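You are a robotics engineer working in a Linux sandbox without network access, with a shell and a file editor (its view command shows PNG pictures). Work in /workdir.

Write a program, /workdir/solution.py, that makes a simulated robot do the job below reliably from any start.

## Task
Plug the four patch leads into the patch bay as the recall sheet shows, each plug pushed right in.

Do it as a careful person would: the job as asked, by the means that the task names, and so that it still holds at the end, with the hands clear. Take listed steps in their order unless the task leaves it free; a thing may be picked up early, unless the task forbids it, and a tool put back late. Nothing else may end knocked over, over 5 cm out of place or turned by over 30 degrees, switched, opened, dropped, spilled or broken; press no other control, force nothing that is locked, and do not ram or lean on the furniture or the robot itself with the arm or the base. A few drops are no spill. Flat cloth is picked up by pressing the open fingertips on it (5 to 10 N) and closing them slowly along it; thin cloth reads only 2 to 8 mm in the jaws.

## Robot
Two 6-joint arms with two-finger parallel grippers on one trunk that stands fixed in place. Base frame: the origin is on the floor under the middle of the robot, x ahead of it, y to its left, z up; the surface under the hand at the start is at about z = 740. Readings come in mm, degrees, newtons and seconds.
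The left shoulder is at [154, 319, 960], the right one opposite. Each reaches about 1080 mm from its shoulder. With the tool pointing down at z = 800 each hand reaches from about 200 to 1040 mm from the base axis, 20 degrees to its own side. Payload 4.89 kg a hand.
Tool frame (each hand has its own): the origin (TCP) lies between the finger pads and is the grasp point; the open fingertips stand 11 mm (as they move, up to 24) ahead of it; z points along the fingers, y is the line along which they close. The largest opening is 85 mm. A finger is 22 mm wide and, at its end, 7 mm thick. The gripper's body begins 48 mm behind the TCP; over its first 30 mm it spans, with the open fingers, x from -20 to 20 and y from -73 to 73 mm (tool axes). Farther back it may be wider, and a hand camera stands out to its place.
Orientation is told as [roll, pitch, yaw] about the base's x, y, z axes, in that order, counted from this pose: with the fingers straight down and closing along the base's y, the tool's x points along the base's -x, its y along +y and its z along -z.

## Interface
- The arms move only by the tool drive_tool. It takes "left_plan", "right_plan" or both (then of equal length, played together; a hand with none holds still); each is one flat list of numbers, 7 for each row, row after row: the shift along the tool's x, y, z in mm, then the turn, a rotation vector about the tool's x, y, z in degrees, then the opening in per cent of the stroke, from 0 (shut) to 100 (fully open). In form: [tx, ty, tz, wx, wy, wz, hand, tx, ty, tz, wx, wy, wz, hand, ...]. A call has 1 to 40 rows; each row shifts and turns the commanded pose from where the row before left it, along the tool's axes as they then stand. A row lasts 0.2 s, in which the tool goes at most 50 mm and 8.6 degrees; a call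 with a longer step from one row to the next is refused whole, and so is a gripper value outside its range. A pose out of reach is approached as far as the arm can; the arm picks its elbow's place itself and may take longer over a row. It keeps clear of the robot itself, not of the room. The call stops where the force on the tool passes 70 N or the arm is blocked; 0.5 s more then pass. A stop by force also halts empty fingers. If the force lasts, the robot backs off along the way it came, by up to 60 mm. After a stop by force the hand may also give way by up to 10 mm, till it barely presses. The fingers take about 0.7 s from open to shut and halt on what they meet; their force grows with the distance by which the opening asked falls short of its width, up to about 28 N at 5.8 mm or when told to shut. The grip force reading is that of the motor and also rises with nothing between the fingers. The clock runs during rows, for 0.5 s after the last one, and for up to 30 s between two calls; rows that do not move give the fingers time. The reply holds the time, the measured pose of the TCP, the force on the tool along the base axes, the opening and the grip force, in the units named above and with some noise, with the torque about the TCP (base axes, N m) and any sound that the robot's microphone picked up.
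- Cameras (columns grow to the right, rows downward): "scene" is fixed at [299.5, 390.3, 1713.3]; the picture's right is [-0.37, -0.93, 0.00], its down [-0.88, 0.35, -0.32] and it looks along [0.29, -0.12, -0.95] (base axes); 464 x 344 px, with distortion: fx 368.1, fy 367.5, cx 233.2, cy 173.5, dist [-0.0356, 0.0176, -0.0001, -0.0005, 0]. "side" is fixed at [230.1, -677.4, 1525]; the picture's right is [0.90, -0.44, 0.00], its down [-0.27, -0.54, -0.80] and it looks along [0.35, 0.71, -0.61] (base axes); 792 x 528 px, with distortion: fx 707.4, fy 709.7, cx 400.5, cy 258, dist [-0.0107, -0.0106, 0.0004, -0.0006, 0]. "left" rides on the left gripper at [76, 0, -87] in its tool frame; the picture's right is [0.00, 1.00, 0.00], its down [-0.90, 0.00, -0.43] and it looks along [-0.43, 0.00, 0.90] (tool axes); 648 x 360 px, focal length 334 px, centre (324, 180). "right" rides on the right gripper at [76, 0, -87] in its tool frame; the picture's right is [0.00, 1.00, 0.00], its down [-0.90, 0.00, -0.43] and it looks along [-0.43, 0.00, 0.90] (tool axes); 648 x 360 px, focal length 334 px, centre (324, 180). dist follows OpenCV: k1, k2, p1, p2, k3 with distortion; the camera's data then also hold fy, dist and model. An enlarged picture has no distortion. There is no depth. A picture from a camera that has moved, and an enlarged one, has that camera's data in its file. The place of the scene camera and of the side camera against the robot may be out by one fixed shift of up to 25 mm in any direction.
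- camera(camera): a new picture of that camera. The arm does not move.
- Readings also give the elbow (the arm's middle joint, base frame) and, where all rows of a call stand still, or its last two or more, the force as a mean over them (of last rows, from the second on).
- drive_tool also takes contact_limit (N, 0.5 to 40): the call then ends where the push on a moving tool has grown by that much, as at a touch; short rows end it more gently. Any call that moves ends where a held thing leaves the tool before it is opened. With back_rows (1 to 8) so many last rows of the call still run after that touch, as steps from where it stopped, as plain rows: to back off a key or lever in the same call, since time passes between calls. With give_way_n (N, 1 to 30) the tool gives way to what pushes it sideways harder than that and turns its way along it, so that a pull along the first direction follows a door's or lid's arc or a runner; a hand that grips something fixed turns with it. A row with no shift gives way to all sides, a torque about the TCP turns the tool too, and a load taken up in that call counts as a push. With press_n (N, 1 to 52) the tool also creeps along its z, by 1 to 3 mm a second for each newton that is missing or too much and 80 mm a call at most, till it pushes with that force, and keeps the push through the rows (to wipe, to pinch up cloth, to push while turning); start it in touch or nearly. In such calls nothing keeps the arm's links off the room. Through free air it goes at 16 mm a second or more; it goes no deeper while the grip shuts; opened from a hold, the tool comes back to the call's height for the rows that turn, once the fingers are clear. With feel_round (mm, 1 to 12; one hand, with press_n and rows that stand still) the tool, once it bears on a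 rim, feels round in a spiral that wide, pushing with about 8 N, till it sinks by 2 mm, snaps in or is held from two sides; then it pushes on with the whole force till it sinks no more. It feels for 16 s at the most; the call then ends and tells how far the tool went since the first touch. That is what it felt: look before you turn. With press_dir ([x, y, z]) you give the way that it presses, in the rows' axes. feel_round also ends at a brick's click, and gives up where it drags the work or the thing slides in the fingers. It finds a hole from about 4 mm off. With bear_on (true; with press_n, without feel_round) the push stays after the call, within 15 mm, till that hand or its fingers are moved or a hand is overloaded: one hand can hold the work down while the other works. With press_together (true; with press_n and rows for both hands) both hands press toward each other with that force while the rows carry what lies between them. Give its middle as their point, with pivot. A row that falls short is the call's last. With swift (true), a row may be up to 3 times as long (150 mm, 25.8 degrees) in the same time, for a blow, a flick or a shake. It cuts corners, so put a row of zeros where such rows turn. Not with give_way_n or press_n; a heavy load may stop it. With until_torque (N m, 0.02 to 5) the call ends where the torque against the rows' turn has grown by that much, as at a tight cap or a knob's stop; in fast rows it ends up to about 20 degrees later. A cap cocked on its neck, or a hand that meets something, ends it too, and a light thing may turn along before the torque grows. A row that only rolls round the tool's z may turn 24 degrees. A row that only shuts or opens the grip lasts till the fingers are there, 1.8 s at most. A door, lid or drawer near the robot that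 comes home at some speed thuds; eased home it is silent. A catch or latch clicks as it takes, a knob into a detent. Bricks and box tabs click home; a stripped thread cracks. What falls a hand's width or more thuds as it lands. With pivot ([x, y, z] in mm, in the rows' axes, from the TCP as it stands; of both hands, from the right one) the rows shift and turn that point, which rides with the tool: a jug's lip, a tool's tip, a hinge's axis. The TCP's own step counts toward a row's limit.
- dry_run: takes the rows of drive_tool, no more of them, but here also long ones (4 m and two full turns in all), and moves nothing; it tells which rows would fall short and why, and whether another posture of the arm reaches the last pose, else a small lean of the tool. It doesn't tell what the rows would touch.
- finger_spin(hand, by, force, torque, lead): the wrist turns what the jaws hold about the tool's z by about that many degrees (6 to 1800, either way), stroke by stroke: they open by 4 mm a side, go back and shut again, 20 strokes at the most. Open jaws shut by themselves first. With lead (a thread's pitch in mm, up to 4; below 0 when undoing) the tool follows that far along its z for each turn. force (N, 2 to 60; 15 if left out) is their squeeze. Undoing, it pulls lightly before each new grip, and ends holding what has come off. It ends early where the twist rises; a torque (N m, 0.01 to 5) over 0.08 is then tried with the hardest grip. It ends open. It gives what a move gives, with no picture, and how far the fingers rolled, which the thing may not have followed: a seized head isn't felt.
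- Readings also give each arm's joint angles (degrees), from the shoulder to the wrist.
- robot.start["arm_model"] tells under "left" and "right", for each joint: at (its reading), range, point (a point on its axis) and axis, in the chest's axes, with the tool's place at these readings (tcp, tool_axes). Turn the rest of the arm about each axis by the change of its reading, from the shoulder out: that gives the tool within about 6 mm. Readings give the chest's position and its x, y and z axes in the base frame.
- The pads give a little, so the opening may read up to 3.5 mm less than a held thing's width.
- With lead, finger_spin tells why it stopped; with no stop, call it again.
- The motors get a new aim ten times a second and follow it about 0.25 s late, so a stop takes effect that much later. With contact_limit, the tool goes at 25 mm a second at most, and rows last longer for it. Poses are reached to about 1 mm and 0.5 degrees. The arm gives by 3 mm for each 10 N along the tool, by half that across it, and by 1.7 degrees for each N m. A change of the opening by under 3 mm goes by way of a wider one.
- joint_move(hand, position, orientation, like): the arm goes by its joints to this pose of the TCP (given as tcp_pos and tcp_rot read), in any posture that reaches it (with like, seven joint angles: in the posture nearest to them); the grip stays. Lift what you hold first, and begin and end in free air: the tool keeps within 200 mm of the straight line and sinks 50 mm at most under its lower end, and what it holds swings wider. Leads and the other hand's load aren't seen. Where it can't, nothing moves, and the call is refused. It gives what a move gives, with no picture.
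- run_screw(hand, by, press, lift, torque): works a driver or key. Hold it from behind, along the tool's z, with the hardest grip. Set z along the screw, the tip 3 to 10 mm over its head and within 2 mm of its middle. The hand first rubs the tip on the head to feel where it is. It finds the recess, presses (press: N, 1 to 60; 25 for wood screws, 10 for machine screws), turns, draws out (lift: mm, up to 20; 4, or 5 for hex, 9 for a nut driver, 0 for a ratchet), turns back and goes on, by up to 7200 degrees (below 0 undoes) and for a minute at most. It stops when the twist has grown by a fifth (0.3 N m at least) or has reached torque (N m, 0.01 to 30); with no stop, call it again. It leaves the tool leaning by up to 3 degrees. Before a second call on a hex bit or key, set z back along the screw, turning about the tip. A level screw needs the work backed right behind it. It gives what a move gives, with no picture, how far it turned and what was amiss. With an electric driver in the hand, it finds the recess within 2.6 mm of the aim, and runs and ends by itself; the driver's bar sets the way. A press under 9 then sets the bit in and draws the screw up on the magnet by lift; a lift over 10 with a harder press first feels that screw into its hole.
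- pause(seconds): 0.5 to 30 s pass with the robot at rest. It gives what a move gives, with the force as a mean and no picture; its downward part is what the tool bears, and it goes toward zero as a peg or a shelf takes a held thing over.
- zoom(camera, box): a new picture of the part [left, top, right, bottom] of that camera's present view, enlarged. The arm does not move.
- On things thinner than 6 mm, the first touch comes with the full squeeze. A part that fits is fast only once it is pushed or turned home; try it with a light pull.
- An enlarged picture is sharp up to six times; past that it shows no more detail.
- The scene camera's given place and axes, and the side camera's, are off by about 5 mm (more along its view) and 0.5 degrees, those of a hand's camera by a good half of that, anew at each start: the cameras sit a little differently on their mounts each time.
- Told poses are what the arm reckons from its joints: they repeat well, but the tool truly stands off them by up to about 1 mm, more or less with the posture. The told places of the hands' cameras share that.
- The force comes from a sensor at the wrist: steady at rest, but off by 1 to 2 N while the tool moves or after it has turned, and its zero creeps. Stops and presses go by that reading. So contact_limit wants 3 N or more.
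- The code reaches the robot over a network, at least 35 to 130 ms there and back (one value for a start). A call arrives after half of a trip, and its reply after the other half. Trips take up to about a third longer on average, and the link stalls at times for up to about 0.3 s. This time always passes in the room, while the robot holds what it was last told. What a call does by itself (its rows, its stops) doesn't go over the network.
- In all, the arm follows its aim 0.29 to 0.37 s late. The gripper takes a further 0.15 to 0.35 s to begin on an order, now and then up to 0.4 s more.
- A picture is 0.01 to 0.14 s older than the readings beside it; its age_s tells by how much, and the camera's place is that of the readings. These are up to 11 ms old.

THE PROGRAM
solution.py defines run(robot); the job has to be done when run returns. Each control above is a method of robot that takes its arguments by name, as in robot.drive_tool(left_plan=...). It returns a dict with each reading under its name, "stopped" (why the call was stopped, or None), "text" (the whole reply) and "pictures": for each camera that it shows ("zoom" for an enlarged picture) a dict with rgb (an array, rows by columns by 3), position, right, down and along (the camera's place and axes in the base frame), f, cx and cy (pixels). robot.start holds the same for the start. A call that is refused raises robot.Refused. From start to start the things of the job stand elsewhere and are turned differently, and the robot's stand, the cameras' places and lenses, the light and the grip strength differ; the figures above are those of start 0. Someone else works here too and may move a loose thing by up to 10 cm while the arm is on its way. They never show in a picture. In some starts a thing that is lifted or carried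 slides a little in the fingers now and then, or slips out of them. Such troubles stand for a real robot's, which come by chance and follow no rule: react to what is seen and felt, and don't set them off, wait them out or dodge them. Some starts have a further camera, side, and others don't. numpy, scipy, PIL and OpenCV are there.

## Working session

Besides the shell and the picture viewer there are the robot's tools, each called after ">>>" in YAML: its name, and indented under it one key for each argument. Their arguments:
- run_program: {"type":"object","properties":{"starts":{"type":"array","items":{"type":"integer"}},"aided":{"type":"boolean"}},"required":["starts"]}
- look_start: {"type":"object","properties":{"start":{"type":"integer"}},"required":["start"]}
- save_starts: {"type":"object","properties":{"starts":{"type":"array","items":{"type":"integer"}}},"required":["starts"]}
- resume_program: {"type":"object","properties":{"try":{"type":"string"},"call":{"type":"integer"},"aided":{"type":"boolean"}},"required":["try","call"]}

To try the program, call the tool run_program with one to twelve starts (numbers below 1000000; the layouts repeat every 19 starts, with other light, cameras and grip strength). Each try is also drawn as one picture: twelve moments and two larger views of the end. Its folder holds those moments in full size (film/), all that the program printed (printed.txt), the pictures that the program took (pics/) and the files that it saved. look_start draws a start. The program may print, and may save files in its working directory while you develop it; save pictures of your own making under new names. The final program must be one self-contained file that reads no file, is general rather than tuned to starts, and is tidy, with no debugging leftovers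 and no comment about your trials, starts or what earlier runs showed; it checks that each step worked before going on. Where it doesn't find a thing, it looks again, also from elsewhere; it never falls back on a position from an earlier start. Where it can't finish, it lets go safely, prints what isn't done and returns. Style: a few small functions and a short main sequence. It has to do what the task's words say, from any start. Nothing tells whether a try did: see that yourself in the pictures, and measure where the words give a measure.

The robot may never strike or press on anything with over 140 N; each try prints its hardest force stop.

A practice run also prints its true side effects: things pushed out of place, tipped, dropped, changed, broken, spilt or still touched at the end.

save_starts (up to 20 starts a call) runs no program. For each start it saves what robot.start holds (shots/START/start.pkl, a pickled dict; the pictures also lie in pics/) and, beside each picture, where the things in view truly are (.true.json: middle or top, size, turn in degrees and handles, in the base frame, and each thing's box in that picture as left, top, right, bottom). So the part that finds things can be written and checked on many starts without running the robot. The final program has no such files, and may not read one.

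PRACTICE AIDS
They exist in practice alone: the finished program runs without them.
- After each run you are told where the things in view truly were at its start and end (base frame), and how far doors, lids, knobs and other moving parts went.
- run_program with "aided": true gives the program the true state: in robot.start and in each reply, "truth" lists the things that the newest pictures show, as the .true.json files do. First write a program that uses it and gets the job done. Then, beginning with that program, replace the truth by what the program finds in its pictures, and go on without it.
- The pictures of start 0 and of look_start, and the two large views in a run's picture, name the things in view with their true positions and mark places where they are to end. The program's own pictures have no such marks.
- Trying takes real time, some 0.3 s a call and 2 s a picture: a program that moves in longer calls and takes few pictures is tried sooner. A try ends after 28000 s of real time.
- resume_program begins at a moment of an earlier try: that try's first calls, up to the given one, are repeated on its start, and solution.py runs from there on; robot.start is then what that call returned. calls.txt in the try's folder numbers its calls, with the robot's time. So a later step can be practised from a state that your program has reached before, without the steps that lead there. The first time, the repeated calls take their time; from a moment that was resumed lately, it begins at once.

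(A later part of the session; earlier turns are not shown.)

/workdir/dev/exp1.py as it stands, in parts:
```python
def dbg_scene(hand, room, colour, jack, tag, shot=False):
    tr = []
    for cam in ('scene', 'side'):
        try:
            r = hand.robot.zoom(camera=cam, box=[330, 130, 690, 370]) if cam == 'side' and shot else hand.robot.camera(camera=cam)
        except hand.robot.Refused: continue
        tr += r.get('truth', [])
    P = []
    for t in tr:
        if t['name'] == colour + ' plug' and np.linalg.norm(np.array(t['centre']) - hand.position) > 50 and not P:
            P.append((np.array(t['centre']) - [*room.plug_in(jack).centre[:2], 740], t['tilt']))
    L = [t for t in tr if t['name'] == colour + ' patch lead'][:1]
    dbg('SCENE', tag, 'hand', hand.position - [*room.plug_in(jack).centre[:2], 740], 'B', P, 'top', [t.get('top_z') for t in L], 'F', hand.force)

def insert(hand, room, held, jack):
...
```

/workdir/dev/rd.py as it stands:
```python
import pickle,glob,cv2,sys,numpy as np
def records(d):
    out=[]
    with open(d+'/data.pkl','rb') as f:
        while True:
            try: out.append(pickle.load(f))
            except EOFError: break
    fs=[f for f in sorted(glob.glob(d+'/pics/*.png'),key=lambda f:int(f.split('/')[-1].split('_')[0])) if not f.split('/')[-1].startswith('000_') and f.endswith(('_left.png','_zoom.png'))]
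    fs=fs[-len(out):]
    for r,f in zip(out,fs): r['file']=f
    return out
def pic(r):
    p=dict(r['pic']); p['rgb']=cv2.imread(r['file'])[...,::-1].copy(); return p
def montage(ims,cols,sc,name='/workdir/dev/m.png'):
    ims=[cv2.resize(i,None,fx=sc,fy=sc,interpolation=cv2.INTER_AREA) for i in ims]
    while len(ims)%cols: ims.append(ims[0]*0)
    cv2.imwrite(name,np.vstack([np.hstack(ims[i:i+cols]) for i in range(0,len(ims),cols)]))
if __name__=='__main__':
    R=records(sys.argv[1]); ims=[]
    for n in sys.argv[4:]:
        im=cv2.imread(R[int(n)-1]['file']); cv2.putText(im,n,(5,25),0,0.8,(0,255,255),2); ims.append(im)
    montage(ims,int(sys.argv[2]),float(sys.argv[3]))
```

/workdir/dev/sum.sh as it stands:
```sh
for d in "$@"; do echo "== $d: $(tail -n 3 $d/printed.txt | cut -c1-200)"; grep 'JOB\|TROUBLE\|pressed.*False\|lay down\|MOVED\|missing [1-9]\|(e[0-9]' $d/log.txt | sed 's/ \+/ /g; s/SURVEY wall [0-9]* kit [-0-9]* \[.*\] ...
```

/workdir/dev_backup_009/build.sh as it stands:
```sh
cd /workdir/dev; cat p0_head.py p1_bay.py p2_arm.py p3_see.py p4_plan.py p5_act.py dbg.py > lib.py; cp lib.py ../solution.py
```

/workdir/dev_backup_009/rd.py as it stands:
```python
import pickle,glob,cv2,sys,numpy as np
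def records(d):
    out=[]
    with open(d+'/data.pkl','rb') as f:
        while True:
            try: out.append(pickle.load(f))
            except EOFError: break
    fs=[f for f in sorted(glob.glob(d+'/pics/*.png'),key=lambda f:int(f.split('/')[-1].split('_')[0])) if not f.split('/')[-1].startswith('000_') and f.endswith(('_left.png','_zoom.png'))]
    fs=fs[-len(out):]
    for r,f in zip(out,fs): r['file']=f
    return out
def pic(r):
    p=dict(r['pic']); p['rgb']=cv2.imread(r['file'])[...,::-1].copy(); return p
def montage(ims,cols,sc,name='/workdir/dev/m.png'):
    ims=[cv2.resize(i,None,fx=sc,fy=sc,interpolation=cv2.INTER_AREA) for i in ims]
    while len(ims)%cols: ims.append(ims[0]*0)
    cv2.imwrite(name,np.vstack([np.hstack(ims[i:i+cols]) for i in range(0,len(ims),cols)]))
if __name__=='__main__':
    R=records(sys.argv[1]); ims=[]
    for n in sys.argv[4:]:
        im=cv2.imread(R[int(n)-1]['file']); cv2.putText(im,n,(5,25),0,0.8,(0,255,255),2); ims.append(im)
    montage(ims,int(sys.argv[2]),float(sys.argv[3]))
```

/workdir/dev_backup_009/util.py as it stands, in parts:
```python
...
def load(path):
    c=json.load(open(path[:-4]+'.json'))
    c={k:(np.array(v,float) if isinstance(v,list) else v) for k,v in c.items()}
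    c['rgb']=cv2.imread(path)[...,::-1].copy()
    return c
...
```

```bash
cd /workdir; for s in 1 0; do grep -h "^JOB\|SCENE \(up1000\|top\|down\|lane\|end\)\|TROUBLE" runs/011_start$s/log.txt | sed 's/array//g; s/ F .*//; s/ \+/ /g; s/SCENE//; s/\.[0-9]//g; s/[][(),]//g; s/ \+/ /g' | cut -c1-100 | paste -s -d'|' | sed 's/|JOB/\nJOB/g'; done; cd runs/011_start0/pics; ls *zoom.png | wc -l; python3 - <<'E'
import sys,glob,json; sys.path.insert(0,'/workdir/dev')
from rd import *
fs=sorted(glob.glob('*zoom.png'),key=lambda f:int(f.split('_')[0]))
fs=[f for f in fs if json.load(open(f.replace('.png','.json')))['position'][1]<-500]
print(len(fs))
montage([cv2.resize(cv2.imread(f),(540,360)) for f in fs[:12]],4,0.74)
E
```

```text
JOB KEYS <blue 636 160 747. 24. -97. -0. q07> 45 0 0 6 True False 0| up1000 hand -146 -55 259 B -198 -53 25. 49 top 981| top hand -218 7 259 B -154 54 36. 6 top 1036| down hand -218 8 209 B -149 53 35. 13 top 990| down hand -217 8 160 B -148 55 34. 19 top 962| down hand -218 7 120. B -146 56 34. 22 top 953| lane100 hand -118 3 119 B -145 51 16. 66 top 900| end hand -100 3 153. B -0 -0 56. 0 top 870
JOB CH 1 <blue 666 283 766 -79. -24. -57. q08> 45 0 0 8 True False 0| end hand -96 1 154 B 43 -1 56. 0 top 956
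JOB AMP <green 539 104 747. -12. -99. 0. q10> 45 0 0 6 True False 0| up1000 hand -234 -38 260. B -283 -27 23. 52 top 982| top hand -217 7 260 B -150 50 36. 6 top 1038| down hand -218. 7 209 B -150 50 36. 6 top 992| down hand -218 8 159 B -155 53 34. 20 top 964| down hand -218 7 120 B -153 54 33. 23 top 952| lane100 hand -118 4 120 B -138 47 21. 58 top 911| end hand -101 1 150 B 0 -0 56. 0 top 896
JOB BASS <yellow 652 537 747. -100. -5. -0. q02> 45 -30 0 6 True False 2| up1000 hand -113 266 259 B -106 310 23. 54 top 981| top hand -185 116 260. B -110 164 35. 13 top 1031| down hand -185 116. 209 B -110 164 35. 13 top 985| down hand -184 115 159 B -111 162 31. 31 top 951| down hand -185. 116. 119 B -130 172 21. 57 top 911| lane100 hand -100 62 120 B -138 178 19. 61 top 896| end hand -87 55 154 B 0 -0 56. 0 top 861
JOB CH 3 <yellow 648 440 764 -78. 54. -33. q08> 45 0 -8 8 True False 0| end hand -96 3 153 B 48 109 56. 1 top 954
JOB MIC <red 602 404 747. -91. -41. -0. q09> 45 0 0 6 True False 0| up1000 hand -165 105 260 B -196 149 22. 56 top 981| top hand -218 7 260. B -153 48 36. 8 top 1037| down hand -218 7 209 B -150 51 35. 15 top 991| down hand -218 8 160 B -149 53 34. 20 top 963| down hand -218 7 120 B -149 55 33. 23 top 957| lane100 hand -118. 4 119 B -128 51 19. 62 top 906| end hand -101 4 151 B 0 -0 56. 0 top 865
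JOB KEYS <blue 549 236 747. -11. -99. -0. q10> 45 0 0 6 True False 0| up1000 hand -188 49 260 B -129. 65 25. 49 top 981| top hand -213 -44 259 B -136. -63 36. 6 top 1035| down hand -214. -44 210 B -134. -69 35. 13 top 990| down hand -213 -43 159 B -133. -71 34. 18 top 961| down hand -213 -45. 121 B -132. -72 34. 21 top 951| lane100 hand -116 -23 121 B -120. -66 19. 61 top 904| end hand -98 -18 155 B -109. -63 22. 55 top 870
JOB CH 1 <blue 638 136 768 -79. 11. -61. q07> 45 0 0 8 True False 0| end hand -95 -21. 153 B 0 0 56. 0 top 956
JOB AMP <green 485 109 747. -28. -96. 0. q10> 45 0 0 6 True False 0| up1000 hand -264 -5 260. B -213 -9 23. 52 top 981| top hand -213 -44. 260 B -136 -76 36. 7 top 1036| down hand -213 -44 209 B -133 -77 35. 14 top 989| down hand -213 -44 159 B -131 -78 34. 20 top 964| down hand -214 -44 122. B -130 -78 34. 22 top 955| lane100 hand -116 -23 121 B -113 -74 18. 62 top 903| end hand -97 -21 154 B -52 -59 9. 79 top 865
JOB BASS <yellow 707 477 747. -96. -29. -0. q01> -30 0 0 6 False False 6
JOB BASS <yellow 541 287 747. -84. -54. -0. q09> 45 0 0 6 True False 0| up1000 hand -176 56 260 B -119 206. 22. 55 top 982| top hand -207 69. 260 B -138 107. 36. 10 top 1035| down hand -207 69. 209 B -133 108. 35. 17 top 987| down hand -207 68 160 B -133 109. 34. 22 top 958| down hand -207. 69 121 B -130 107. 32. 28 top 946| lane100 hand -112 36 120 B -143 110. 14. 71 top 898| end hand -94 31 156 B 0 1. 56. 0 top 863
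JOB CH 3 <yellow 693 319. 759 -92. -2. -40. q03> -30 0 0 14 False True 8|TROUBLE the hand was stopped on its way
17
13
```

View /workdir/dev/m.png

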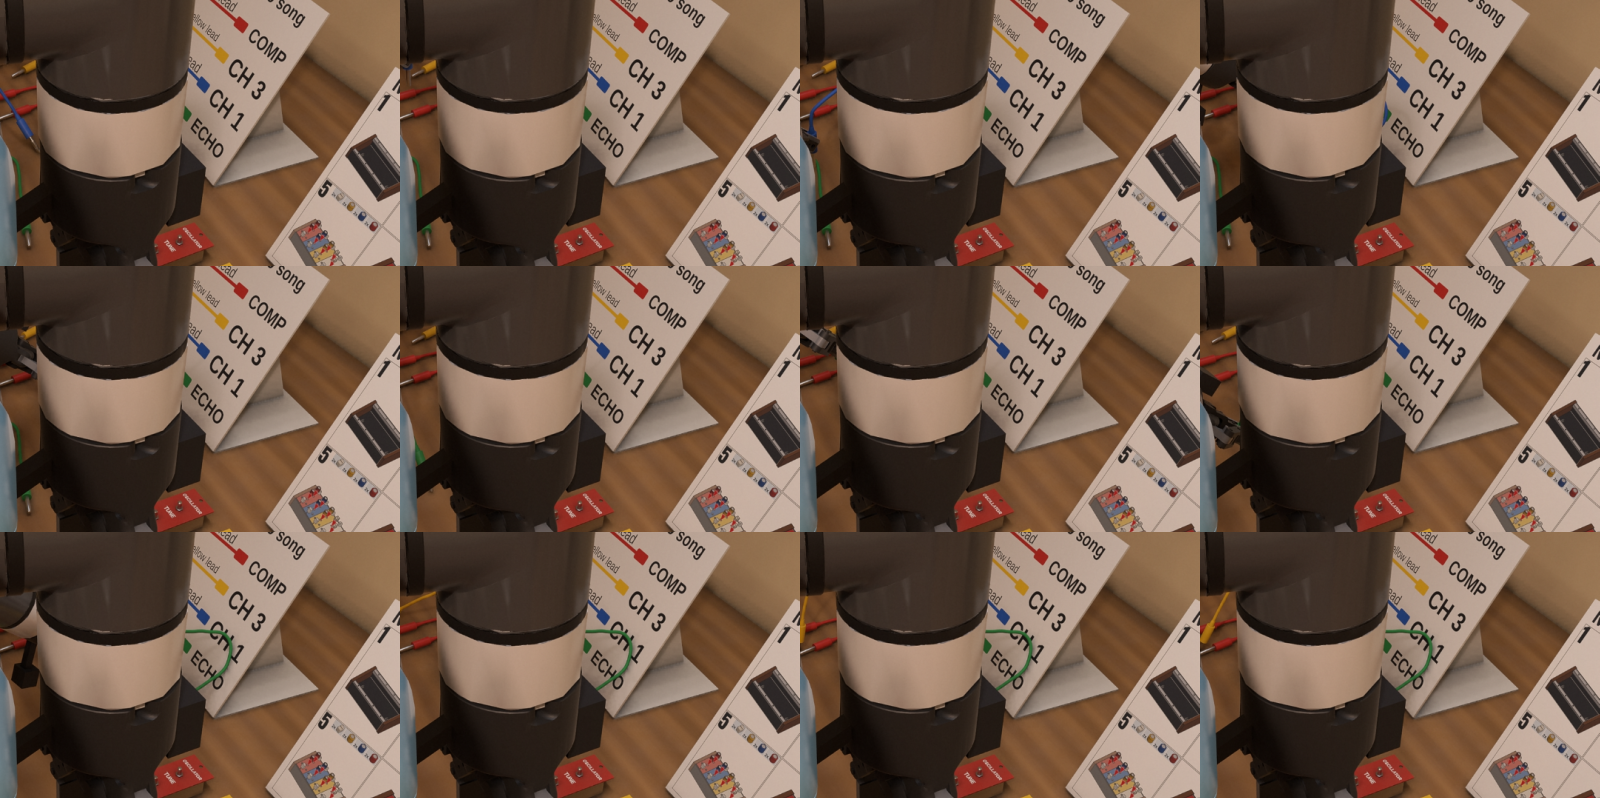

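```bash
cd /workdir/dev && sh build.sh; wc -l p*.py dbg.py ../solution.py; cat p0_head.py p2_arm.py
```

```text
    94 p0_head.py
    87 p1_bay.py
   112 p2_arm.py
   221 p3_see.py
   187 p4_plan.py
   290 p5_act.py
    47 dbg.py
  1038 ../solution.py
  2076 total
"""Plugs four patch leads into the patch bay as the recall sheet shows, with the left hand."""
from collections import Counter
from itertools import groupby, product

import cv2
import numpy as np
from scipy.optimize import least_squares
from scipy.spatial import cKDTree
from scipy.spatial.transform import Rotation

# What the recall sheet says, and the bay's labels (back row, front row; left to right).
SHEET = {"red": ("MIC", "COMP"), "yellow": ("BASS", "CH 3"),
         "blue": ("KEYS", "CH 1"), "green": ("AMP", "ECHO")}
LABELS = ["MIC", "BASS", "KEYS", "DRUM", "AMP", "ECHO", "COMP", "CH 1", "CH 2", "CH 3"]
ORDER = ["KEYS", "CH 1", "AMP", "BASS", "CH 3", "MIC", "COMP", "ECHO"]

# Sizes in mm. The bay's frame lies in the middle of its panel: x to the back, y to the left.
TABLE_Z = 740.0
BAY_HALF = np.array([56.0, 110.0])
BAY_HEIGHT = 50.0
JACKS = np.array([[x, y, 0.0] for x in (22, -22) for y in (74, 37, 0, -37, -74)])
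PIN_LENGTH = 29.0
BODY_LENGTH, BODY_RADIUS = 31.0, 7.0
GRIP_BACK, OPENING, APPROACH, HOVER, LANE = 6.0, 25.0, 70.0, 41.0, 100.0
LOOPS_Z, GENTLE = 950.0, 9
AZIMUTHS = np.arange(-80, 81, 10.0)
CAMERA = np.array([76.0, 0.0, -87.0])
SHOULDER = np.array([60.0, 420.0, 960.0])
STILL = [0.0] * 6
UP = np.array([0.0, 0.0, 1.0])
TOOL_DOWN = np.diag([-1.0, 1.0, -1.0])


# ---------------------------------------------------------------- geometry

def unit(v):
    return v / np.linalg.norm(v, axis=-1, keepdims=True)


def turn(axis, degrees):
    return Rotation.from_rotvec(np.radians(degrees) * np.asarray(axis, float)).as_matrix()


def tool_axes(rpy):
    return Rotation.from_euler("xyz", rpy, degrees=True).as_matrix() @ TOOL_DOWN


def tool_rpy(axes):
    return Rotation.from_matrix(axes @ TOOL_DOWN).as_euler("xyz", degrees=True)


class Frame:
    """A level frame, given by its origin and its turn about the vertical."""

    def __init__(self, origin, yaw):
        self.origin, self.yaw, self.axes = np.array(origin, float), float(yaw), turn(UP, yaw)

    def to_base(self, points):
        return self.origin + np.asarray(points, float) @ self.axes.T

    def from_base(self, points):
        return (np.asarray(points, float) - self.origin) @ self.axes

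    def grid(self, xs, ys):
        x, y = np.meshgrid(xs, ys, indexing="ij")
        return self.to_base(np.stack([x, y, 0 * x], -1))


class View:
    """A picture with its camera; mount is a correction (shift, turn) in the camera's axes."""

    def __init__(self, picture, mount=np.zeros(6)):
        self.picture, self.rgb = picture, picture["rgb"]
        axes = np.column_stack([picture[k] for k in ("right", "down", "along")])
        self.position = np.asarray(picture["position"], float) + axes @ mount[:3]
        self.axes = axes @ turn(mount[3:], 1.0)
        self.focal = np.array([picture["f"], picture.get("fy", picture["f"])])
        self.centre = np.array([picture["cx"], picture["cy"]]) - 0.5
        self.dist = picture.get("dist", (0.0, 0.0))

    def project(self, points):
        local = (points - self.position) @ self.axes
        flat = local[..., :2] / np.maximum(local[..., 2:], 1.0)
        r2 = np.minimum((flat ** 2).sum(-1, keepdims=True), 2.0)
        return flat * (1 + self.dist[0] * r2 + self.dist[1] * r2 ** 2) * self.focal + self.centre

    def ray(self, pixels):
        flat = (pixels - self.centre) / self.focal
        return unit(flat @ self.axes[:, :2].T + self.axes[:, 2])

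    def sample(self, image, points, outside=0.0):
        """The image's values where a two-dimensional array of points shows."""
        pixels = self.project(points).astype(np.float32)
        return cv2.remap(image, pixels, None, cv2.INTER_LINEAR, borderValue=(outside,) * 3)


# ---------------------------------------------------------------- the arms

class Trouble(Exception):
    """A step didn't work out."""


class Arm:
    """One arm. A pose is a position and [roll, pitch, yaw]; moves start from the measured pose."""

    def __init__(self, robot, side):
        self.robot, self.side, self.mount, self.heard = robot, side, np.zeros(6), ""
        self.take(robot.start)
        self.opening = self.width

    def take(self, reply):
        self.position = np.array(reply[self.side + "_tcp_pos"], float)
        self.rpy = np.array(reply[self.side + "_tcp_rot"], float)
        self.axes = tool_axes(self.rpy)
        self.force = np.array(reply[self.side + "_force"], float)
        self.width = reply[self.side + "_gripper_width"]
        self.heard += "".join(line for line in reply["text"].splitlines() if line.startswith("heard"))
        self.reply = reply  # dbg

    def drive(self, rows, **options):
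        """Runs the rows; tells whether they ran to their end."""
        percent = float(np.clip(self.opening / 0.85, 0, 100))
        for first in range(0, len(rows), 40):
            plan = [float(x) for row in rows[first:first + 40] for x in (*row, percent)]
            reply = self.robot.drive_tool(**{self.side + "_plan": plan}, **options)
            self.take(reply)
            dbg_log(self, options)
            if reply["stopped"]:
                return False
        return True

    def follow(self, poses, rest=1, **options):
        rows, position, axes = [], self.position, self.axes
        for point, rpy in poses:
            turned = tool_axes(rpy)
            spin = Rotation.from_matrix(axes.T @ turned).as_rotvec(degrees=True)
            rows.append([*axes.T @ (point - position), *spin])
            position, axes = point, turned
        return self.drive(rows + [STILL] * rest, **options)

    def move(self, position, rpy=None, step=30.0, **options):
        goal = (position, self.rpy if rpy is None else rpy)
        return self.follow(between([(self.position, self.rpy), goal], step), **options)

    def grip(self, opening):
        self.opening = opening
        self.drive([STILL] * 2)

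    def look(self, box=None):
        if box is None:
            reply = self.robot.camera(camera=self.side)
            dbg_picture(self, reply)
            return View(reply["pictures"][self.side], self.mount)
        reply = self.robot.zoom(camera=self.side, box=box)
        dbg_picture(self, reply)
        return View(reply["pictures"]["zoom"], self.mount)


def between(stops, step):
    """Poses, one a row, along straight lines through the stops."""
    poses = []
    for start, end in zip(stops, stops[1:]):
        (p0, r0), (p1, r1) = np.array(start, float), np.array(end, float)
        angle = np.sqrt((r1 - r0) @ (r1 - r0) + 1.8 * abs(np.prod((r1 - r0)[::2])))
        count = np.ceil(max(np.linalg.norm(p1 - p0) / step, angle / min(8.4, step / 4)))
        poses += [(p0 + (p1 - p0) * t, r0 + (r1 - r0) * t) for t in np.arange(1, count + 1) / max(count, 1)]
    return poses


def viewpoint(target, distance, rpy, below):
    """The tool pose whose camera sees target from that far, so many degrees below its axis."""
    angle = np.radians(25.5 + below)
    sight = np.array([-np.sin(angle), 0, np.cos(angle)])
    return np.asarray(target) - tool_axes(rpy) @ (CAMERA + sight * distance), np.array(rpy, float)


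def hand_spheres(opening):
    """The hand as rows of x, y, z and radius in the tool's axes; the fingertips come first."""
    h = opening / 2
    finger = [[x, y, 24, 0] for x in (-11, 11) for y in (h, h + 7.5)]
    finger += [[x, h + 3.75, z, 4] for x in (-7, 0, 7) for z in (19, 11, 3)]
    finger += [[x, h + y, z, 9] for x in (-7, 7) for y, z in ((14, -5), (22, -18))]
    finger += [[x, h + 7 + (6 - h) * t, -20 - 57 * t, 9] for x in (-12, 12) for t in (0, 0.25, 0.5, 0.75)]
    finger += [[0, h + 25.5 + (31.5 - h) * t, -27 - 39 * t, 13] for t in (0, 0.33, 0.67, 1)]
    body = [[0, 12, -95, 39], [0, -12, -95, 39], [0, 0, -125, 45], [-50, 0, -112, 24], [82, 0, -100, 28],
            [63, 0, -122, 18], [45, 0, -140, 18]] + [[0, 0, z, 50] for z in (-165, -200, -235, -262)]
    return np.array([[x, side * y, z, r] for x, y, z, r in finger for side in (1, -1)] + body, float)


def arm_spheres(positions, axes):
    """The left wrist and forearm for many tool poses, and by how much each is within the arm's reach."""
    wrist = positions - 242 * axes[..., 2] - SHOULDER
    swing = np.arctan2(wrist[:, 1], wrist[:, 0]) + np.arcsin(134 / np.maximum(np.hypot(*wrist.T[:2]), 134))
    out = np.stack([np.cos(swing), np.sin(swing), 0 * swing], -1)
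    left = np.cross(UP, out)
    neck = unit(np.cross(axes[..., 2], left))
    knuckle = wrist - 100 * neck
    end = knuckle + 134 * left
    span = np.linalg.norm(end, axis=1, keepdims=True)
    ahead = (span ** 2 + 425 ** 2 - 392 ** 2) / (2 * span)
    elbow = (ahead * end + np.sqrt(np.maximum(425 ** 2 - ahead ** 2, 0)) * np.cross(end, left)) / span
    centres = [knuckle - 12 * left, knuckle + 67 * left, end + 8 * left]
    centres += [end + (elbow - end) * t for t in (0.15, 0.3, 0.5)]
    roll = np.degrees(np.arccos(np.clip(-(neck * axes[..., 0]).sum(-1), -1, 1)))
    spare = np.minimum(np.minimum(806 - span[:, 0], span[:, 0] - 250), 3 * (168 - roll))
    return np.stack(centres, 1) + SHOULDER, spare
```

```bash
cd /workdir/dev && cat p4_plan.py p5_act.py
```

```text
# ---------------------------------------------------------------- planning

def triad(first, second):
    third = unit(np.cross(first, second))
    return np.column_stack([first, np.cross(third, first), third])


def tool_for(held, plug, back):
    """The tool's position and axes that bring the held plug to the pose of plug, from the side back."""
    axes = triad(plug.way, back) @ triad(held.way, -UP).T
    return plug.centre - axes @ held.centre, axes


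def hold(colour, slant, depth):
    """A plug in the tool's axes: its pin slants ahead on the camera's side, depth within the fingertips."""
    sin, cos = np.sin(np.radians(slant)), np.cos(np.radians(slant))
    inset = min(11.0, depth / max(2 * abs(sin), 1e-6))
    middle = np.array([(inset - 11) * np.sign(sin * cos), 0, 24 - (depth - inset * abs(sin)) / abs(cos)])
    return Plug(colour, middle + GRIP_BACK * np.array([cos, 0, sin]), [cos, 0, sin])


class Room:
    """What is known of the table: the bay, the wall, the leads, and which jacks hold their plugs."""

    def __init__(self, bay):
        self.bay, self.home = bay, bay.origin.copy()
        self.wall, self.kit, self.white = bay.origin[1] + 400, bay.origin[1] - 180, None
        self.views, self.loose, self.clouds = [], [], {}
        self.filled, self.seated, self.mishaps, self.doubted = set(), set(), [], []

    def plug_in(self, jack, height=0.0):
        colour = next(colour for colour, jacks in SHEET.items() if jack in jacks)
        return Plug(colour, self.bay.to_base(JACKS[LABELS.index(jack)] + UP * (BODY_LENGTH / 2 + height)), -UP)

    def clearance(self, positions, axes, opening, held=None):
        """For each tool pose, the room that hand and arm have to everything but the loose leads."""
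        hand = hand_spheres(opening)
        if held:
            hand = np.vstack([hand, np.column_stack([held.at([-10, 10, 25, 40]), [8, 8, 4, 4]])])
        arm, spare = arm_spheres(positions, axes)
        centres = np.concatenate([positions[:, None] + hand[:, :3] @ axes.transpose(0, 2, 1), arm], 1)
        radii = np.concatenate([hand[:, 3], np.full(arm.shape[1], 54.0)])
        x, y, z = np.moveaxis(centres - [0, 0, TABLE_Z], -1, 0)
        local = self.bay.from_base(centres)
        outside = np.concatenate([abs(local[..., :2]) - BAY_HALF - 2, local[..., 2:] - 0.5], -1)
        gaps = [np.linalg.norm(np.maximum(outside, 0), axis=-1) + np.minimum(outside.max(-1), 0),
                np.where(z > radii, z + 20, z), self.wall - 8 - y, np.maximum(y - self.kit, z - 70),
                0.86 * (self.home[0] + 85 + 0.6 * z - x)]
        for jack in self.filled:
            offset = centres - self.plug_in(jack).centre
            offset[..., 2] = np.maximum(offset[..., 2] - 22, 0)
            gaps.append(np.linalg.norm(offset, axis=-1) - BODY_RADIUS)
        return np.minimum((np.min(gaps, 0) - radii).min(1), spare)

    def crowding(self, positions, axes, opening, plug, colours):
        """For each tool pose, how deep the hand reaches into those leads, apart from plug itself."""
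        points = [self.clouds[colour] for colour in colours]
        points += [p.at(np.arange(-15, 46, 5.0)) for p in self.loose if p is not plug and p.colour in colours]
        points += [self.plug_in(jack).at(np.arange(-65, -30, 5.0)) for jack in self.filled]
        points = np.concatenate(points + [np.zeros((1, 3))])
        if plug.colour in colours:
            points = points[cKDTree(plug.at(np.arange(-60, 30, 3.0))).query(points)[0] > 14]
        hand = hand_spheres(opening)
        centres = positions[:, None] + hand[:, :3] @ axes.transpose(0, 2, 1)
        gaps = cKDTree(points).query(centres, distance_upper_bound=60)[0] - hand[:, 3]
        return np.clip(3 - gaps, 0, 8).sum(1) / 40

    def bad_luck(self, positions, axes):
        """For each tool pose, how often something went wrong at one like it."""
        return sum((np.linalg.norm(positions - p, axis=1) < 30) & ((axes * a).sum((1, 2)) > 2.8) for p, a in self.mishaps)


class Grasp:
    """One way to take a plug, or a piece of its cable. A skew grasp turns it straight as the fingers shut."""

    def __init__(self, part, slant, skew, roll, depth):
        level = UP if abs(part.way[2]) < 0.95 else np.array([-1.0, 0, 0])
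        self.back = turn(part.way, roll) @ triad(part.way, level)[:, 1]
        way = turn(self.back, skew) @ part.way
        self.held = hold(part.colour, slant, depth)
        straight = Plug(part.colour, part.at(-GRIP_BACK) + GRIP_BACK * way, way)
        self.position, self.axes = tool_for(self.held, straight, self.back)
        self.plug, self.style, self.direct, self.on_cable = part, (slant, skew, roll, depth), False, False
        self.opening = OPENING + 0.45 * abs(skew) + 6 * (depth > 10)
        self.cost = (0.03 * abs(min(abs(slant), abs(180 - slant)) - 48) + 0.03 * abs(skew) + 0.005 * abs(roll)
                     + 0.3 * (8.5 - depth))


def best_insertion(room, held, jack):
    """The side from which the held plug best goes into the jack, and what that costs."""
    backs = np.array([-turn(UP, room.bay.yaw + azimuth)[:, 0] for azimuth in AZIMUTHS])
    positions, axes = map(np.array, zip(*[tool_for(held, room.plug_in(jack), back) for back in backs]))
    others = [colour for colour in SHEET if colour != held.colour]
    gap, cost = np.inf, 0.012 * abs(AZIMUTHS) + room.bad_luck(positions + UP * HOVER, axes)
    for up, out in ((0, 0), (20, 0), (25, 25), (60, 60), (HOVER, 0), (HOVER, 25), (HOVER, 50), (HOVER, LANE)):
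        shifted = positions + UP * up + backs * out
        gap = np.minimum(gap, room.clearance(shifted, axes, OPENING, held if up == HOVER else None))
        cost = cost + 0.2 * room.crowding(shifted, axes, OPENING, held, others)
    cost = np.where(gap > 0, cost + 0.1 * np.maximum(5 - gap, 0), np.inf)
    return backs[cost.argmin()], cost.min()


def free_grasps(room, part, skews, depths):
    """The grasps that hand and arm have room for, with what stands in their way added to their cost."""
    rolls = (0, 8, -8) + (25, -25, 45, -45, 70, -70, 100, -100, 140, -140, 180) * (int(part.centre[2]) > TABLE_Z + 12)
    grasps = [Grasp(part, *style) for style in product((-30, 0, 20, 35, 45, 55, 155, 180, 210), skews, rolls, depths)]
    grasps = [g for g in grasps if g.axes[2, 2] < -0.5 and abs(tool_rpy(g.axes)[2]) < 172]
    for opening, group in groupby(sorted(grasps, key=lambda g: g.opening), key=lambda g: g.opening):
        group = list(group)
        positions, axes, backs = (np.array([getattr(g, k) for g in group]) for k in ("position", "axes", "back"))
        gaps = np.min([room.clearance(positions + backs * d, axes, opening) for d in (0, 30, APPROACH)], 0)
        costs = 2 * room.bad_luck(positions, axes) + 0.1 * np.maximum(5 - gaps, 0)
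        for distance, share in ((0, 1.0), (20, 0.3), (50, 0.3)):
            costs += share * room.crowding(positions + backs * distance, axes, opening, part, SHEET)
        for grasp, gap, cost in zip(group, gaps, costs):
            if gap > 0:
                grasp.cost += cost
                yield grasp


def cable_grasps(room, plug):
    """Grasps on the cable, by which to draw out a plug that the fingers can't get at."""
    path = trace_cable(room.views, plug, 26)
    for k in range(3, 26, 3):
        piece = Plug(plug.colour, np.maximum(path[k], UP * (TABLE_Z + 3)), path[k - 2] - path[k + 2])
        for grasp in free_grasps(room, piece, (0,), (14.0, 7.0, 2.5)):
            grasp.held = Plug(plug.colour, (plug.centre - grasp.position) @ grasp.axes, plug.way @ grasp.axes)
            grasp.plug, grasp.on_cable, grasp.cost = plug, True, grasp.cost + 8 + 0.1 * k
            yield grasp


def best_grasp(room, plug, jack):
    """The cheapest grasp, or None; one that doesn't lead into the jack costs a stop on the table."""
    inserting = {s: best_insertion(room, hold(plug.colour, s, 6.3), jack)[1] for s in (35, 45, 55)}
    grasps = list(free_grasps(room, plug, (0, 15, -15, 30, -30), (8.5, 6.3, 4.0)))
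    for grasp in grasps:
        onward = inserting.get(grasp.style[0], np.inf) if grasp.style[3] > 5 else np.inf
        grasp.direct = onward < np.inf
        grasp.cost += 0.5 * min(onward, 5) if grasp.direct else 5
    if all(grasp.cost > 8 for grasp in grasps):
        grasps += cable_grasps(room, plug)
    return min(grasps, key=lambda grasp: grasp.cost, default=None)


def free_spot(room, held, now):
    """Where in front of the bay to lay the held plug, so that it can be taken well."""
    others = cKDTree(np.concatenate([room.clouds[c][:, :2] for c in SHEET if c != held.colour] + [np.zeros((1, 2))]))
    anchors = [room.plug_in(jack).centre for jack in SHEET[held.colour] if jack in room.filled]

    def cost(spot):
        pull = spot.centre - (anchors[0] if anchors else now.at(-120))
        poses = tool_for(held, spot, UP), tool_for(hold(held.colour, 45, 6.3), spot, UP)
        positions, axes = map(np.array, zip(*poses))
        cramped = max(-room.clearance(positions + UP * 3, axes, 40).min(), 0)
        taut = max(np.linalg.norm(pull) - 230, 0) if anchors else 0
        free = others.query(spot.at([-40, 0, 30])[:, :2])[0].min()
        return (cramped + 0.3 * taut + 0.1 * max(45 - free, 0) - 1.5 * unit(pull) @ spot.way
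                + np.linalg.norm(spot.centre - now.centre) / 150)

    places = product((-205, -175, -145), range(-120, 271, 30), (135, 180, 225, 270))
    return min((Plug(held.colour, [*room.bay.origin[:2] + [x, y], TABLE_Z + BODY_RADIUS], turn(UP, azimuth)[:, 0])
                for x, y, azimuth in places), key=cost)


def settled(plug):
    """A plug that lies almost flat on the table does lie flat."""
    if abs(plug.centre[2] - TABLE_Z - BODY_RADIUS) < 2.5 and abs(plug.way[2]) < 0.18:
        return Plug(plug.colour, [*plug.centre[:2], TABLE_Z + BODY_RADIUS], plug.way * [1, 1, 0], plug.quality)
    return plug


def next_job(room):
    """The jack to fill next and the grasp for it. A front jack waits for the one behind it."""
    waiting, best = [], (np.inf, None, None)
    for colour, jacks in SHEET.items():
        for jack in [jack for jack in jacks if jack not in room.filled][:1]:
            behind = LABELS[LABELS.index(jack) % 5]
            early = behind != jack and behind in ORDER and behind not in room.seated
            waiting.append((3 * ORDER.index(jack) + 40 * early, colour, jack))
    for delay, colour, jack in sorted(waiting):
        for plug in room.loose:
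            if plug.colour == colour and delay < best[0] and (grasp := best_grasp(room, settled(plug), jack)):
                best = min(best, (delay + 0.25 * grasp.cost + 4 * (1 - plug.quality), jack, grasp), key=lambda job: job[0])
                dbg("  option", plug, jack, grasp.style, grasp.direct, grasp.on_cable, round(grasp.cost, 2))
    return best[1:]


# ---------------------------------------------------------------- moving and looking

def path_clearance(room, poses, opening, held=None):
    positions, axes = np.array([p for p, _ in poses]), np.array([tool_axes(r) for _, r in poses])
    return room.clearance(positions, axes, opening, held).min()


def travel(hand, room, position, rpy, level=1010.0, held=None):
    """Takes the hand to a pose, crossing the table no lower than level, and gently among the leads."""
    start, goal = (hand.position, hand.rpy), (np.asarray(position, float), np.asarray(rpy, float))
    routes = []
    for inward in (0.0, 0.5, 1.0):
        raised = [(p + max(level - p[2], 0) * np.array([-inward, -0.2 * inward, 1]), r) for p, r in (start, goal)]
        front = np.array([room.home[0] - 210, room.home[1] + 40, level])
        for via in ([], [(front, (start[1] + goal[1]) / 2)], [(front, start[1]), (front, goal[1])]):
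            routes.append(between([start, raised[0], *via, raised[1], goal], 30.0 if held else 45.0))
    route = max(routes, key=lambda poses: min(path_clearance(room, poses, hand.width, held), 0.0))
    dbg("travel", 0 if route is routes[0] else "detour", round(path_clearance(room, route, hand.width, held), 1))
    for low, poses in groupby(route, key=lambda pose: bool(room.views) and pose[0][2] < LOOPS_Z):
        if not hand.follow(list(poses), rest=2, **{"contact_limit": GENTLE} if low else {}):
            raise Trouble("the hand was stopped on its way")


def look(hand, room, box=None):
    view = hand.look(box)
    view.masks = colour_masks(view.rgb, room.white)
    view.clear = clear_of_fingers(view, hand.position, hand.axes, hand.width)
    return view


def go_and_see(hand, room, target, distance, rpy, below=-10.0):
    """Aims the camera at target, from a place nearer to the robot where that is out of reach."""
    position, rpy = viewpoint(target, distance, rpy, below)
    for _ in range(30):
        if path_clearance(room, [(position, rpy)], hand.opening) > 5:
            break
        position = position - [8, 0, 3]
    travel(hand, room, position, rpy, level=1010.0 if room.views else position[2])


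def find_bay(robot, hand):
    """Finds the bay and sets the hand camera right by its jacks."""
    bay, score = spot_bay(View(robot.start["pictures"]["scene"]), [750, 200], 350)
    hand.move([*hand.position[:2], 1070], [0, 0, 0])
    for x, y in ((650, 180), (780, 180), (700, 0), (700, 300), (720, 160)):
        if score < 0.6:
            hand.move(*viewpoint([x, y, TABLE_Z], 520, [0, 0, 0], -10.0), rest=2)
            bay, score = spot_bay(hand.look(), [x, y], 250)
        if score < 0.6:
            continue
        room, pictures = Room(bay), []
        for distance, rpy in ((300, [0, 0, 0]), (200, [0, 10, -60]), (200, [0, -20, 0]), (200, [0, 10, 60])):
            go_and_see(hand, room, bay.origin, distance, np.add(rpy, [0, 0, bay.yaw]), 8.0)
            pictures.append(hand.look().picture)
        result, score = calibrate(pictures, bay), 0.0
        if result:
            room, hand.mount = Room(result[0]), result[1]
            room.white = label_white(View(pictures[0], hand.mount), room.bay)
            return room
    return None


def follow_bay(room):
    """Notes whether the bay has been moved, and which of its jacks show empty."""
    spotted, score = max((spot_bay(view, room.bay.origin, 130) for view in room.views[1::2]), key=lambda s: s[1])
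    bay, empty = refit_bay(room.views, spotted if score > 0.33 else room.bay)
    if empty and np.linalg.norm(bay.to_base(JACKS) - room.bay.to_base(JACKS), axis=1).max() > 5:
        dbg("BAY MOVED", room.bay.origin, room.bay.yaw, "->", bay.origin, bay.yaw)
        room.bay = bay
    dbg("bay", round(score, 2), bay.origin - room.bay.origin, round(bay.yaw - room.bay.yaw, 1), dict(empty))
    room.filled -= {jack for jack in empty if empty[jack] > 1}
    room.seated &= room.filled


def survey(hand, room, yaw):
    """Looks at the table from four sides and notes where the bay and the leads are."""
    views = []
    for x, y, distance, pitch, roll in ((-90, 60, 500, -22, 0), (-85, 50, 530, 0, 20),
                                        (-70, 70, 470, 14, 0), (-85, 170, 520, 0, 0)):
        go_and_see(hand, room, [*room.home[:2] + [x, y], TABLE_Z], distance, [roll, pitch, yaw])
        if hand.opening:
            hand.grip(0.0)
        views.append(look(hand, room))
    first, room.views = not room.views, views
    follow_bay(room)
    room.clouds, spots = find_clouds(views, room.home)
    room.loose = [plug for colour, jacks in SHEET.items() for plug in find_plugs(
        views, colour, spots[colour], [room.plug_in(jack) for jack in jacks if jack in room.filled], room.doubted)]
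    if first:
        room.wall = find_wall(views[-1], room.bay)
        room.kit = min([room.kit] + [plug.centre[1] - 40 for plug in room.loose])
    dbg_survey(hand, room)


def inspect(hand, room):
    """Looks at the plugs from low down, and doubts those that stand too high."""
    views = []
    for yaw in (-25, 25):
        go_and_see(hand, room, room.bay.origin + UP * 15, 300, [0, -30, room.bay.yaw + yaw], -5.0)
        views.append(look(hand, room))
    room.seated -= {jack for jack in ORDER if (standing_height(views, room.plug_in(jack)) or 0) > 4}


# ---------------------------------------------------------------- handling a plug

def let_go(hand, way):
    hand.grip(OPENING)
    if not hand.move(hand.position + way, step=20.0, contact_limit=GENTLE):
        raise Trouble("the hand got caught as it drew back")


def back_off(hand):
    """Sets down what the hand holds and draws back, by whichever way is free."""
    if not hand.opening and hand.width > 1.5:
        hand.move([*hand.position[:2], min(hand.position[2], TABLE_Z + 30)], step=10.0, contact_limit=4)
    hand.grip(max(OPENING, hand.width))
    for way in (-hand.axes[:, 2], [-1, 0, 0], UP, [0, 1, 0], [0, -1, 0]):
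        if hand.move(hand.position + 60 * np.array(way), step=20.0, contact_limit=GENTLE):
            return


def confirm(hand, room, grasp):
    """The grasp set right by a close look at the plug."""
    view = look(hand, room)
    plug = fit_plug(room.views + [view, view], grasp.plug)
    dbg("close look", grasp.plug, "->", plug, Patch(view, plug).quality(plug), "true", dbg_near(hand, plug))
    if (Patch(view, plug).quality(plug) or 0) < 0.6:
        room.doubted.append(grasp.plug.centre)
        raise Trouble("the plug isn't where it was seen")
    return Grasp(settled(plug), *grasp.style)


def pick(hand, room, grasp):
    """Takes the plug and lifts it; gives its pose in the tool's axes."""
    room.mishaps.append((grasp.position, grasp.axes))
    hand.opening = grasp.opening
    travel(hand, room, grasp.position + grasp.back * APPROACH, tool_rpy(grasp.axes))
    least, most = (1.5, 9.5) if grasp.on_cable else (11.5, 16.5)
    grasp = grasp if grasp.on_cable else confirm(hand, room, grasp)
    poses = between([(hand.position, hand.rpy), (grasp.position + grasp.back * 8, tool_rpy(grasp.axes))], 15.0)
    if not hand.follow(poses, contact_limit=GENTLE):
        raise Trouble("something lies in the way to the plug")
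    hand.move(grasp.position, tool_rpy(grasp.axes), step=4.0, contact_limit=6)
    hand.grip(0.0)
    lift = UP if grasp.plug.centre[2] > room.bay.origin[2] else unit(grasp.back + UP)
    if not (least < hand.width < most and hand.move(hand.position + lift * APPROACH, step=15.0, contact_limit=14)):
        raise Trouble("the plug didn't come up with the fingers")
    room.mishaps.pop()
    return grasp.held


def lay_down(hand, room, held):
    spot = free_spot(room, held, Plug(held.colour, hand.position + hand.axes @ held.centre, hand.axes @ held.way))
    dbg("lay down at", spot)
    position, axes = tool_for(held, spot, UP)
    travel(hand, room, position + UP * 20, tool_rpy(axes), 840.0, held)
    hand.move(position, step=4.0, contact_limit=6)
    let_go(hand, UP * APPROACH)


def press(hand, force, rows, **options):
    """Presses straight down; tells whether the plug was heard to snap in."""
    hand.heard = ""
    hand.drive([STILL] * rows, press_n=force, press_dir=(-hand.axes[2]).tolist(), **options)
    return "snap" in hand.heard


def sticks(hand):
    """Whether the held plug resists a light pull."""
    press(hand, 1, 5)
    return hand.width > 11.5 and not hand.move(hand.position + UP * 10, step=2.0, contact_limit=5)


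def aim(hand, room, jack):
    """Whether the jack shows empty; sets the bay right by it where it shows a little off."""
    view, index = look(hand, room), LABELS.index(jack)
    holes = spot_holes(view, room.bay, 8)
    if index in holes:
        ray = view.ray(holes[index])
        shift = view.position + ray * (room.bay.origin[2] - view.position[2]) / ray[2] - room.bay.to_base(JACKS[index])
        dbg("aim", shift, len(holes))
        room.bay = Frame(room.bay.origin + shift * (np.linalg.norm(shift) > 1.5), room.bay.yaw)
    return index in holes


def enter(hand, room, held, jack, back):
    """From over the jack, pushes the held plug in and lets go of it; tells whether it went in."""
    seen = held_pose(look(hand, room, [180, 160, 468, 320]), hand.position, hand.axes, held)
    dbg("in hand: expected", held, "seen", seen)
    position, axes = tool_for(seen if seen.quality > 1.8 else held, room.plug_in(jack, PIN_LENGTH + 3), back)
    hand.move(position, tool_rpy(axes), step=8.0, contact_limit=GENTLE)
    snapped = press(hand, 17, 5, feel_round=6)
    if not snapped and not sticks(hand):
        return False
    snapped = snapped or press(hand, 18, 10)
    dbg("pressed", hand.position - position + UP * 32, snapped)
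    room.filled.add(jack)
    let_go(hand, -hand.axes[:, 2] * 110)
    if (standing_height([look(hand, room)], room.plug_in(jack)) or 0) < 4 and snapped:
        room.seated.add(jack)
    return True


def insert(hand, room, held, jack):
    """Carries the held plug to the jack and puts it in. Where that fails, the plug is still held."""
    back, cost = best_insertion(room, held, jack)
    dbg("insert", jack, "back", back * 100, cost)
    position, axes = tool_for(held, room.plug_in(jack, HOVER), back)
    rpy, lane = tool_rpy(axes), position + back * LANE
    room.mishaps.append((position, axes))
    travel(hand, room, lane, rpy, 845.0, held)
    if hand.move(position, rpy, step=15.0, contact_limit=GENTLE) and aim(hand, room, jack):
        if enter(hand, room, held, jack, back):
            room.mishaps.pop()
            return True
        hand.move(position, rpy, step=8.0, contact_limit=14)
    dbg("TROUBLE no entry")
    if hand.width < 11.5 or not hand.move(lane, rpy, step=15.0, contact_limit=GENTLE):
        raise Trouble("the plug was lost at the jack")
    return False


def push_home(hand, room, jack):
    """Takes a plug that stands in its jack by the neck, and pushes on the end of its body."""
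    home = room.plug_in(jack)
    way = hold(home.colour, 50, 0.0).way
    held = Plug(home.colour, [9, 0, 22] + (BODY_LENGTH / 2 + 5) * way, way)
    room.filled.remove(jack)
    back, cost = best_insertion(room, held, jack)
    room.filled.add(jack)
    dbg("JOB push home", jack, back * 100, cost)
    if cost == np.inf:
        raise Trouble("there is no room to push the plug home")
    position, axes = tool_for(held, home, back)
    hand.opening = OPENING
    travel(hand, room, position - axes[:, 2] * 80, tool_rpy(axes))
    height = standing_height([look(hand, room)], home) or 0
    hand.move(position + UP * max(height, 0), step=10.0, contact_limit=GENTLE)
    hand.grip(0.0)
    there = hand.width > 3
    if there:
        press(hand, 24, 12)
    else:
        room.filled.remove(jack)
    let_go(hand, -hand.axes[:, 2] * 110)
    if there and (standing_height([look(hand, room)], home) or 0) < 4:
        room.seated.add(jack)


# ---------------------------------------------------------------- the job

def work(hand, room):
    """Does the next thing that is left to do; tells whether it found any."""
    if room.filled - room.seated:
        push_home(hand, room, min(room.filled - room.seated, key=ORDER.index))
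        return True
    jack, grasp = next_job(room)
    if grasp:
        dbg("JOB", jack, grasp.plug, grasp.style, grasp.direct, grasp.on_cable, round(grasp.cost, 1))
        held = pick(hand, room, grasp)
        if not (grasp.direct and insert(hand, room, held, jack)):
            lay_down(hand, room, held)
    return bool(grasp)


def run(robot):
    hand = Arm(robot, "left")
    Arm(robot, "right").move([400, -380, 1120], [0, 0, 0])
    room, setbacks = find_bay(robot, hand), 0
    if not room:
        print("Not done: the patch bay wasn't found.")
        return
    for _ in range(20):
        try:
            survey(hand, room, (0, -30, 30)[setbacks % 3])
            if len(room.seated) == len(ORDER):
                inspect(hand, room)
            if len(room.seated) == len(ORDER) or setbacks > 7:
                break
            setbacks += not work(hand, room)
        except (Trouble, robot.Refused) as trouble:
            dbg("TROUBLE", trouble)
            setbacks += 1
            back_off(hand)
    hand.move(hand.position + [-80, 0, 0], contact_limit=GENTLE)
    hand.move([*hand.position[:2], 1080], contact_limit=GENTLE)
    missing = [jack for jack in ORDER if jack not in room.seated]
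    print("Not done: no plug is home in " + ", ".join(missing) if missing else "All four leads are plugged in.")
```

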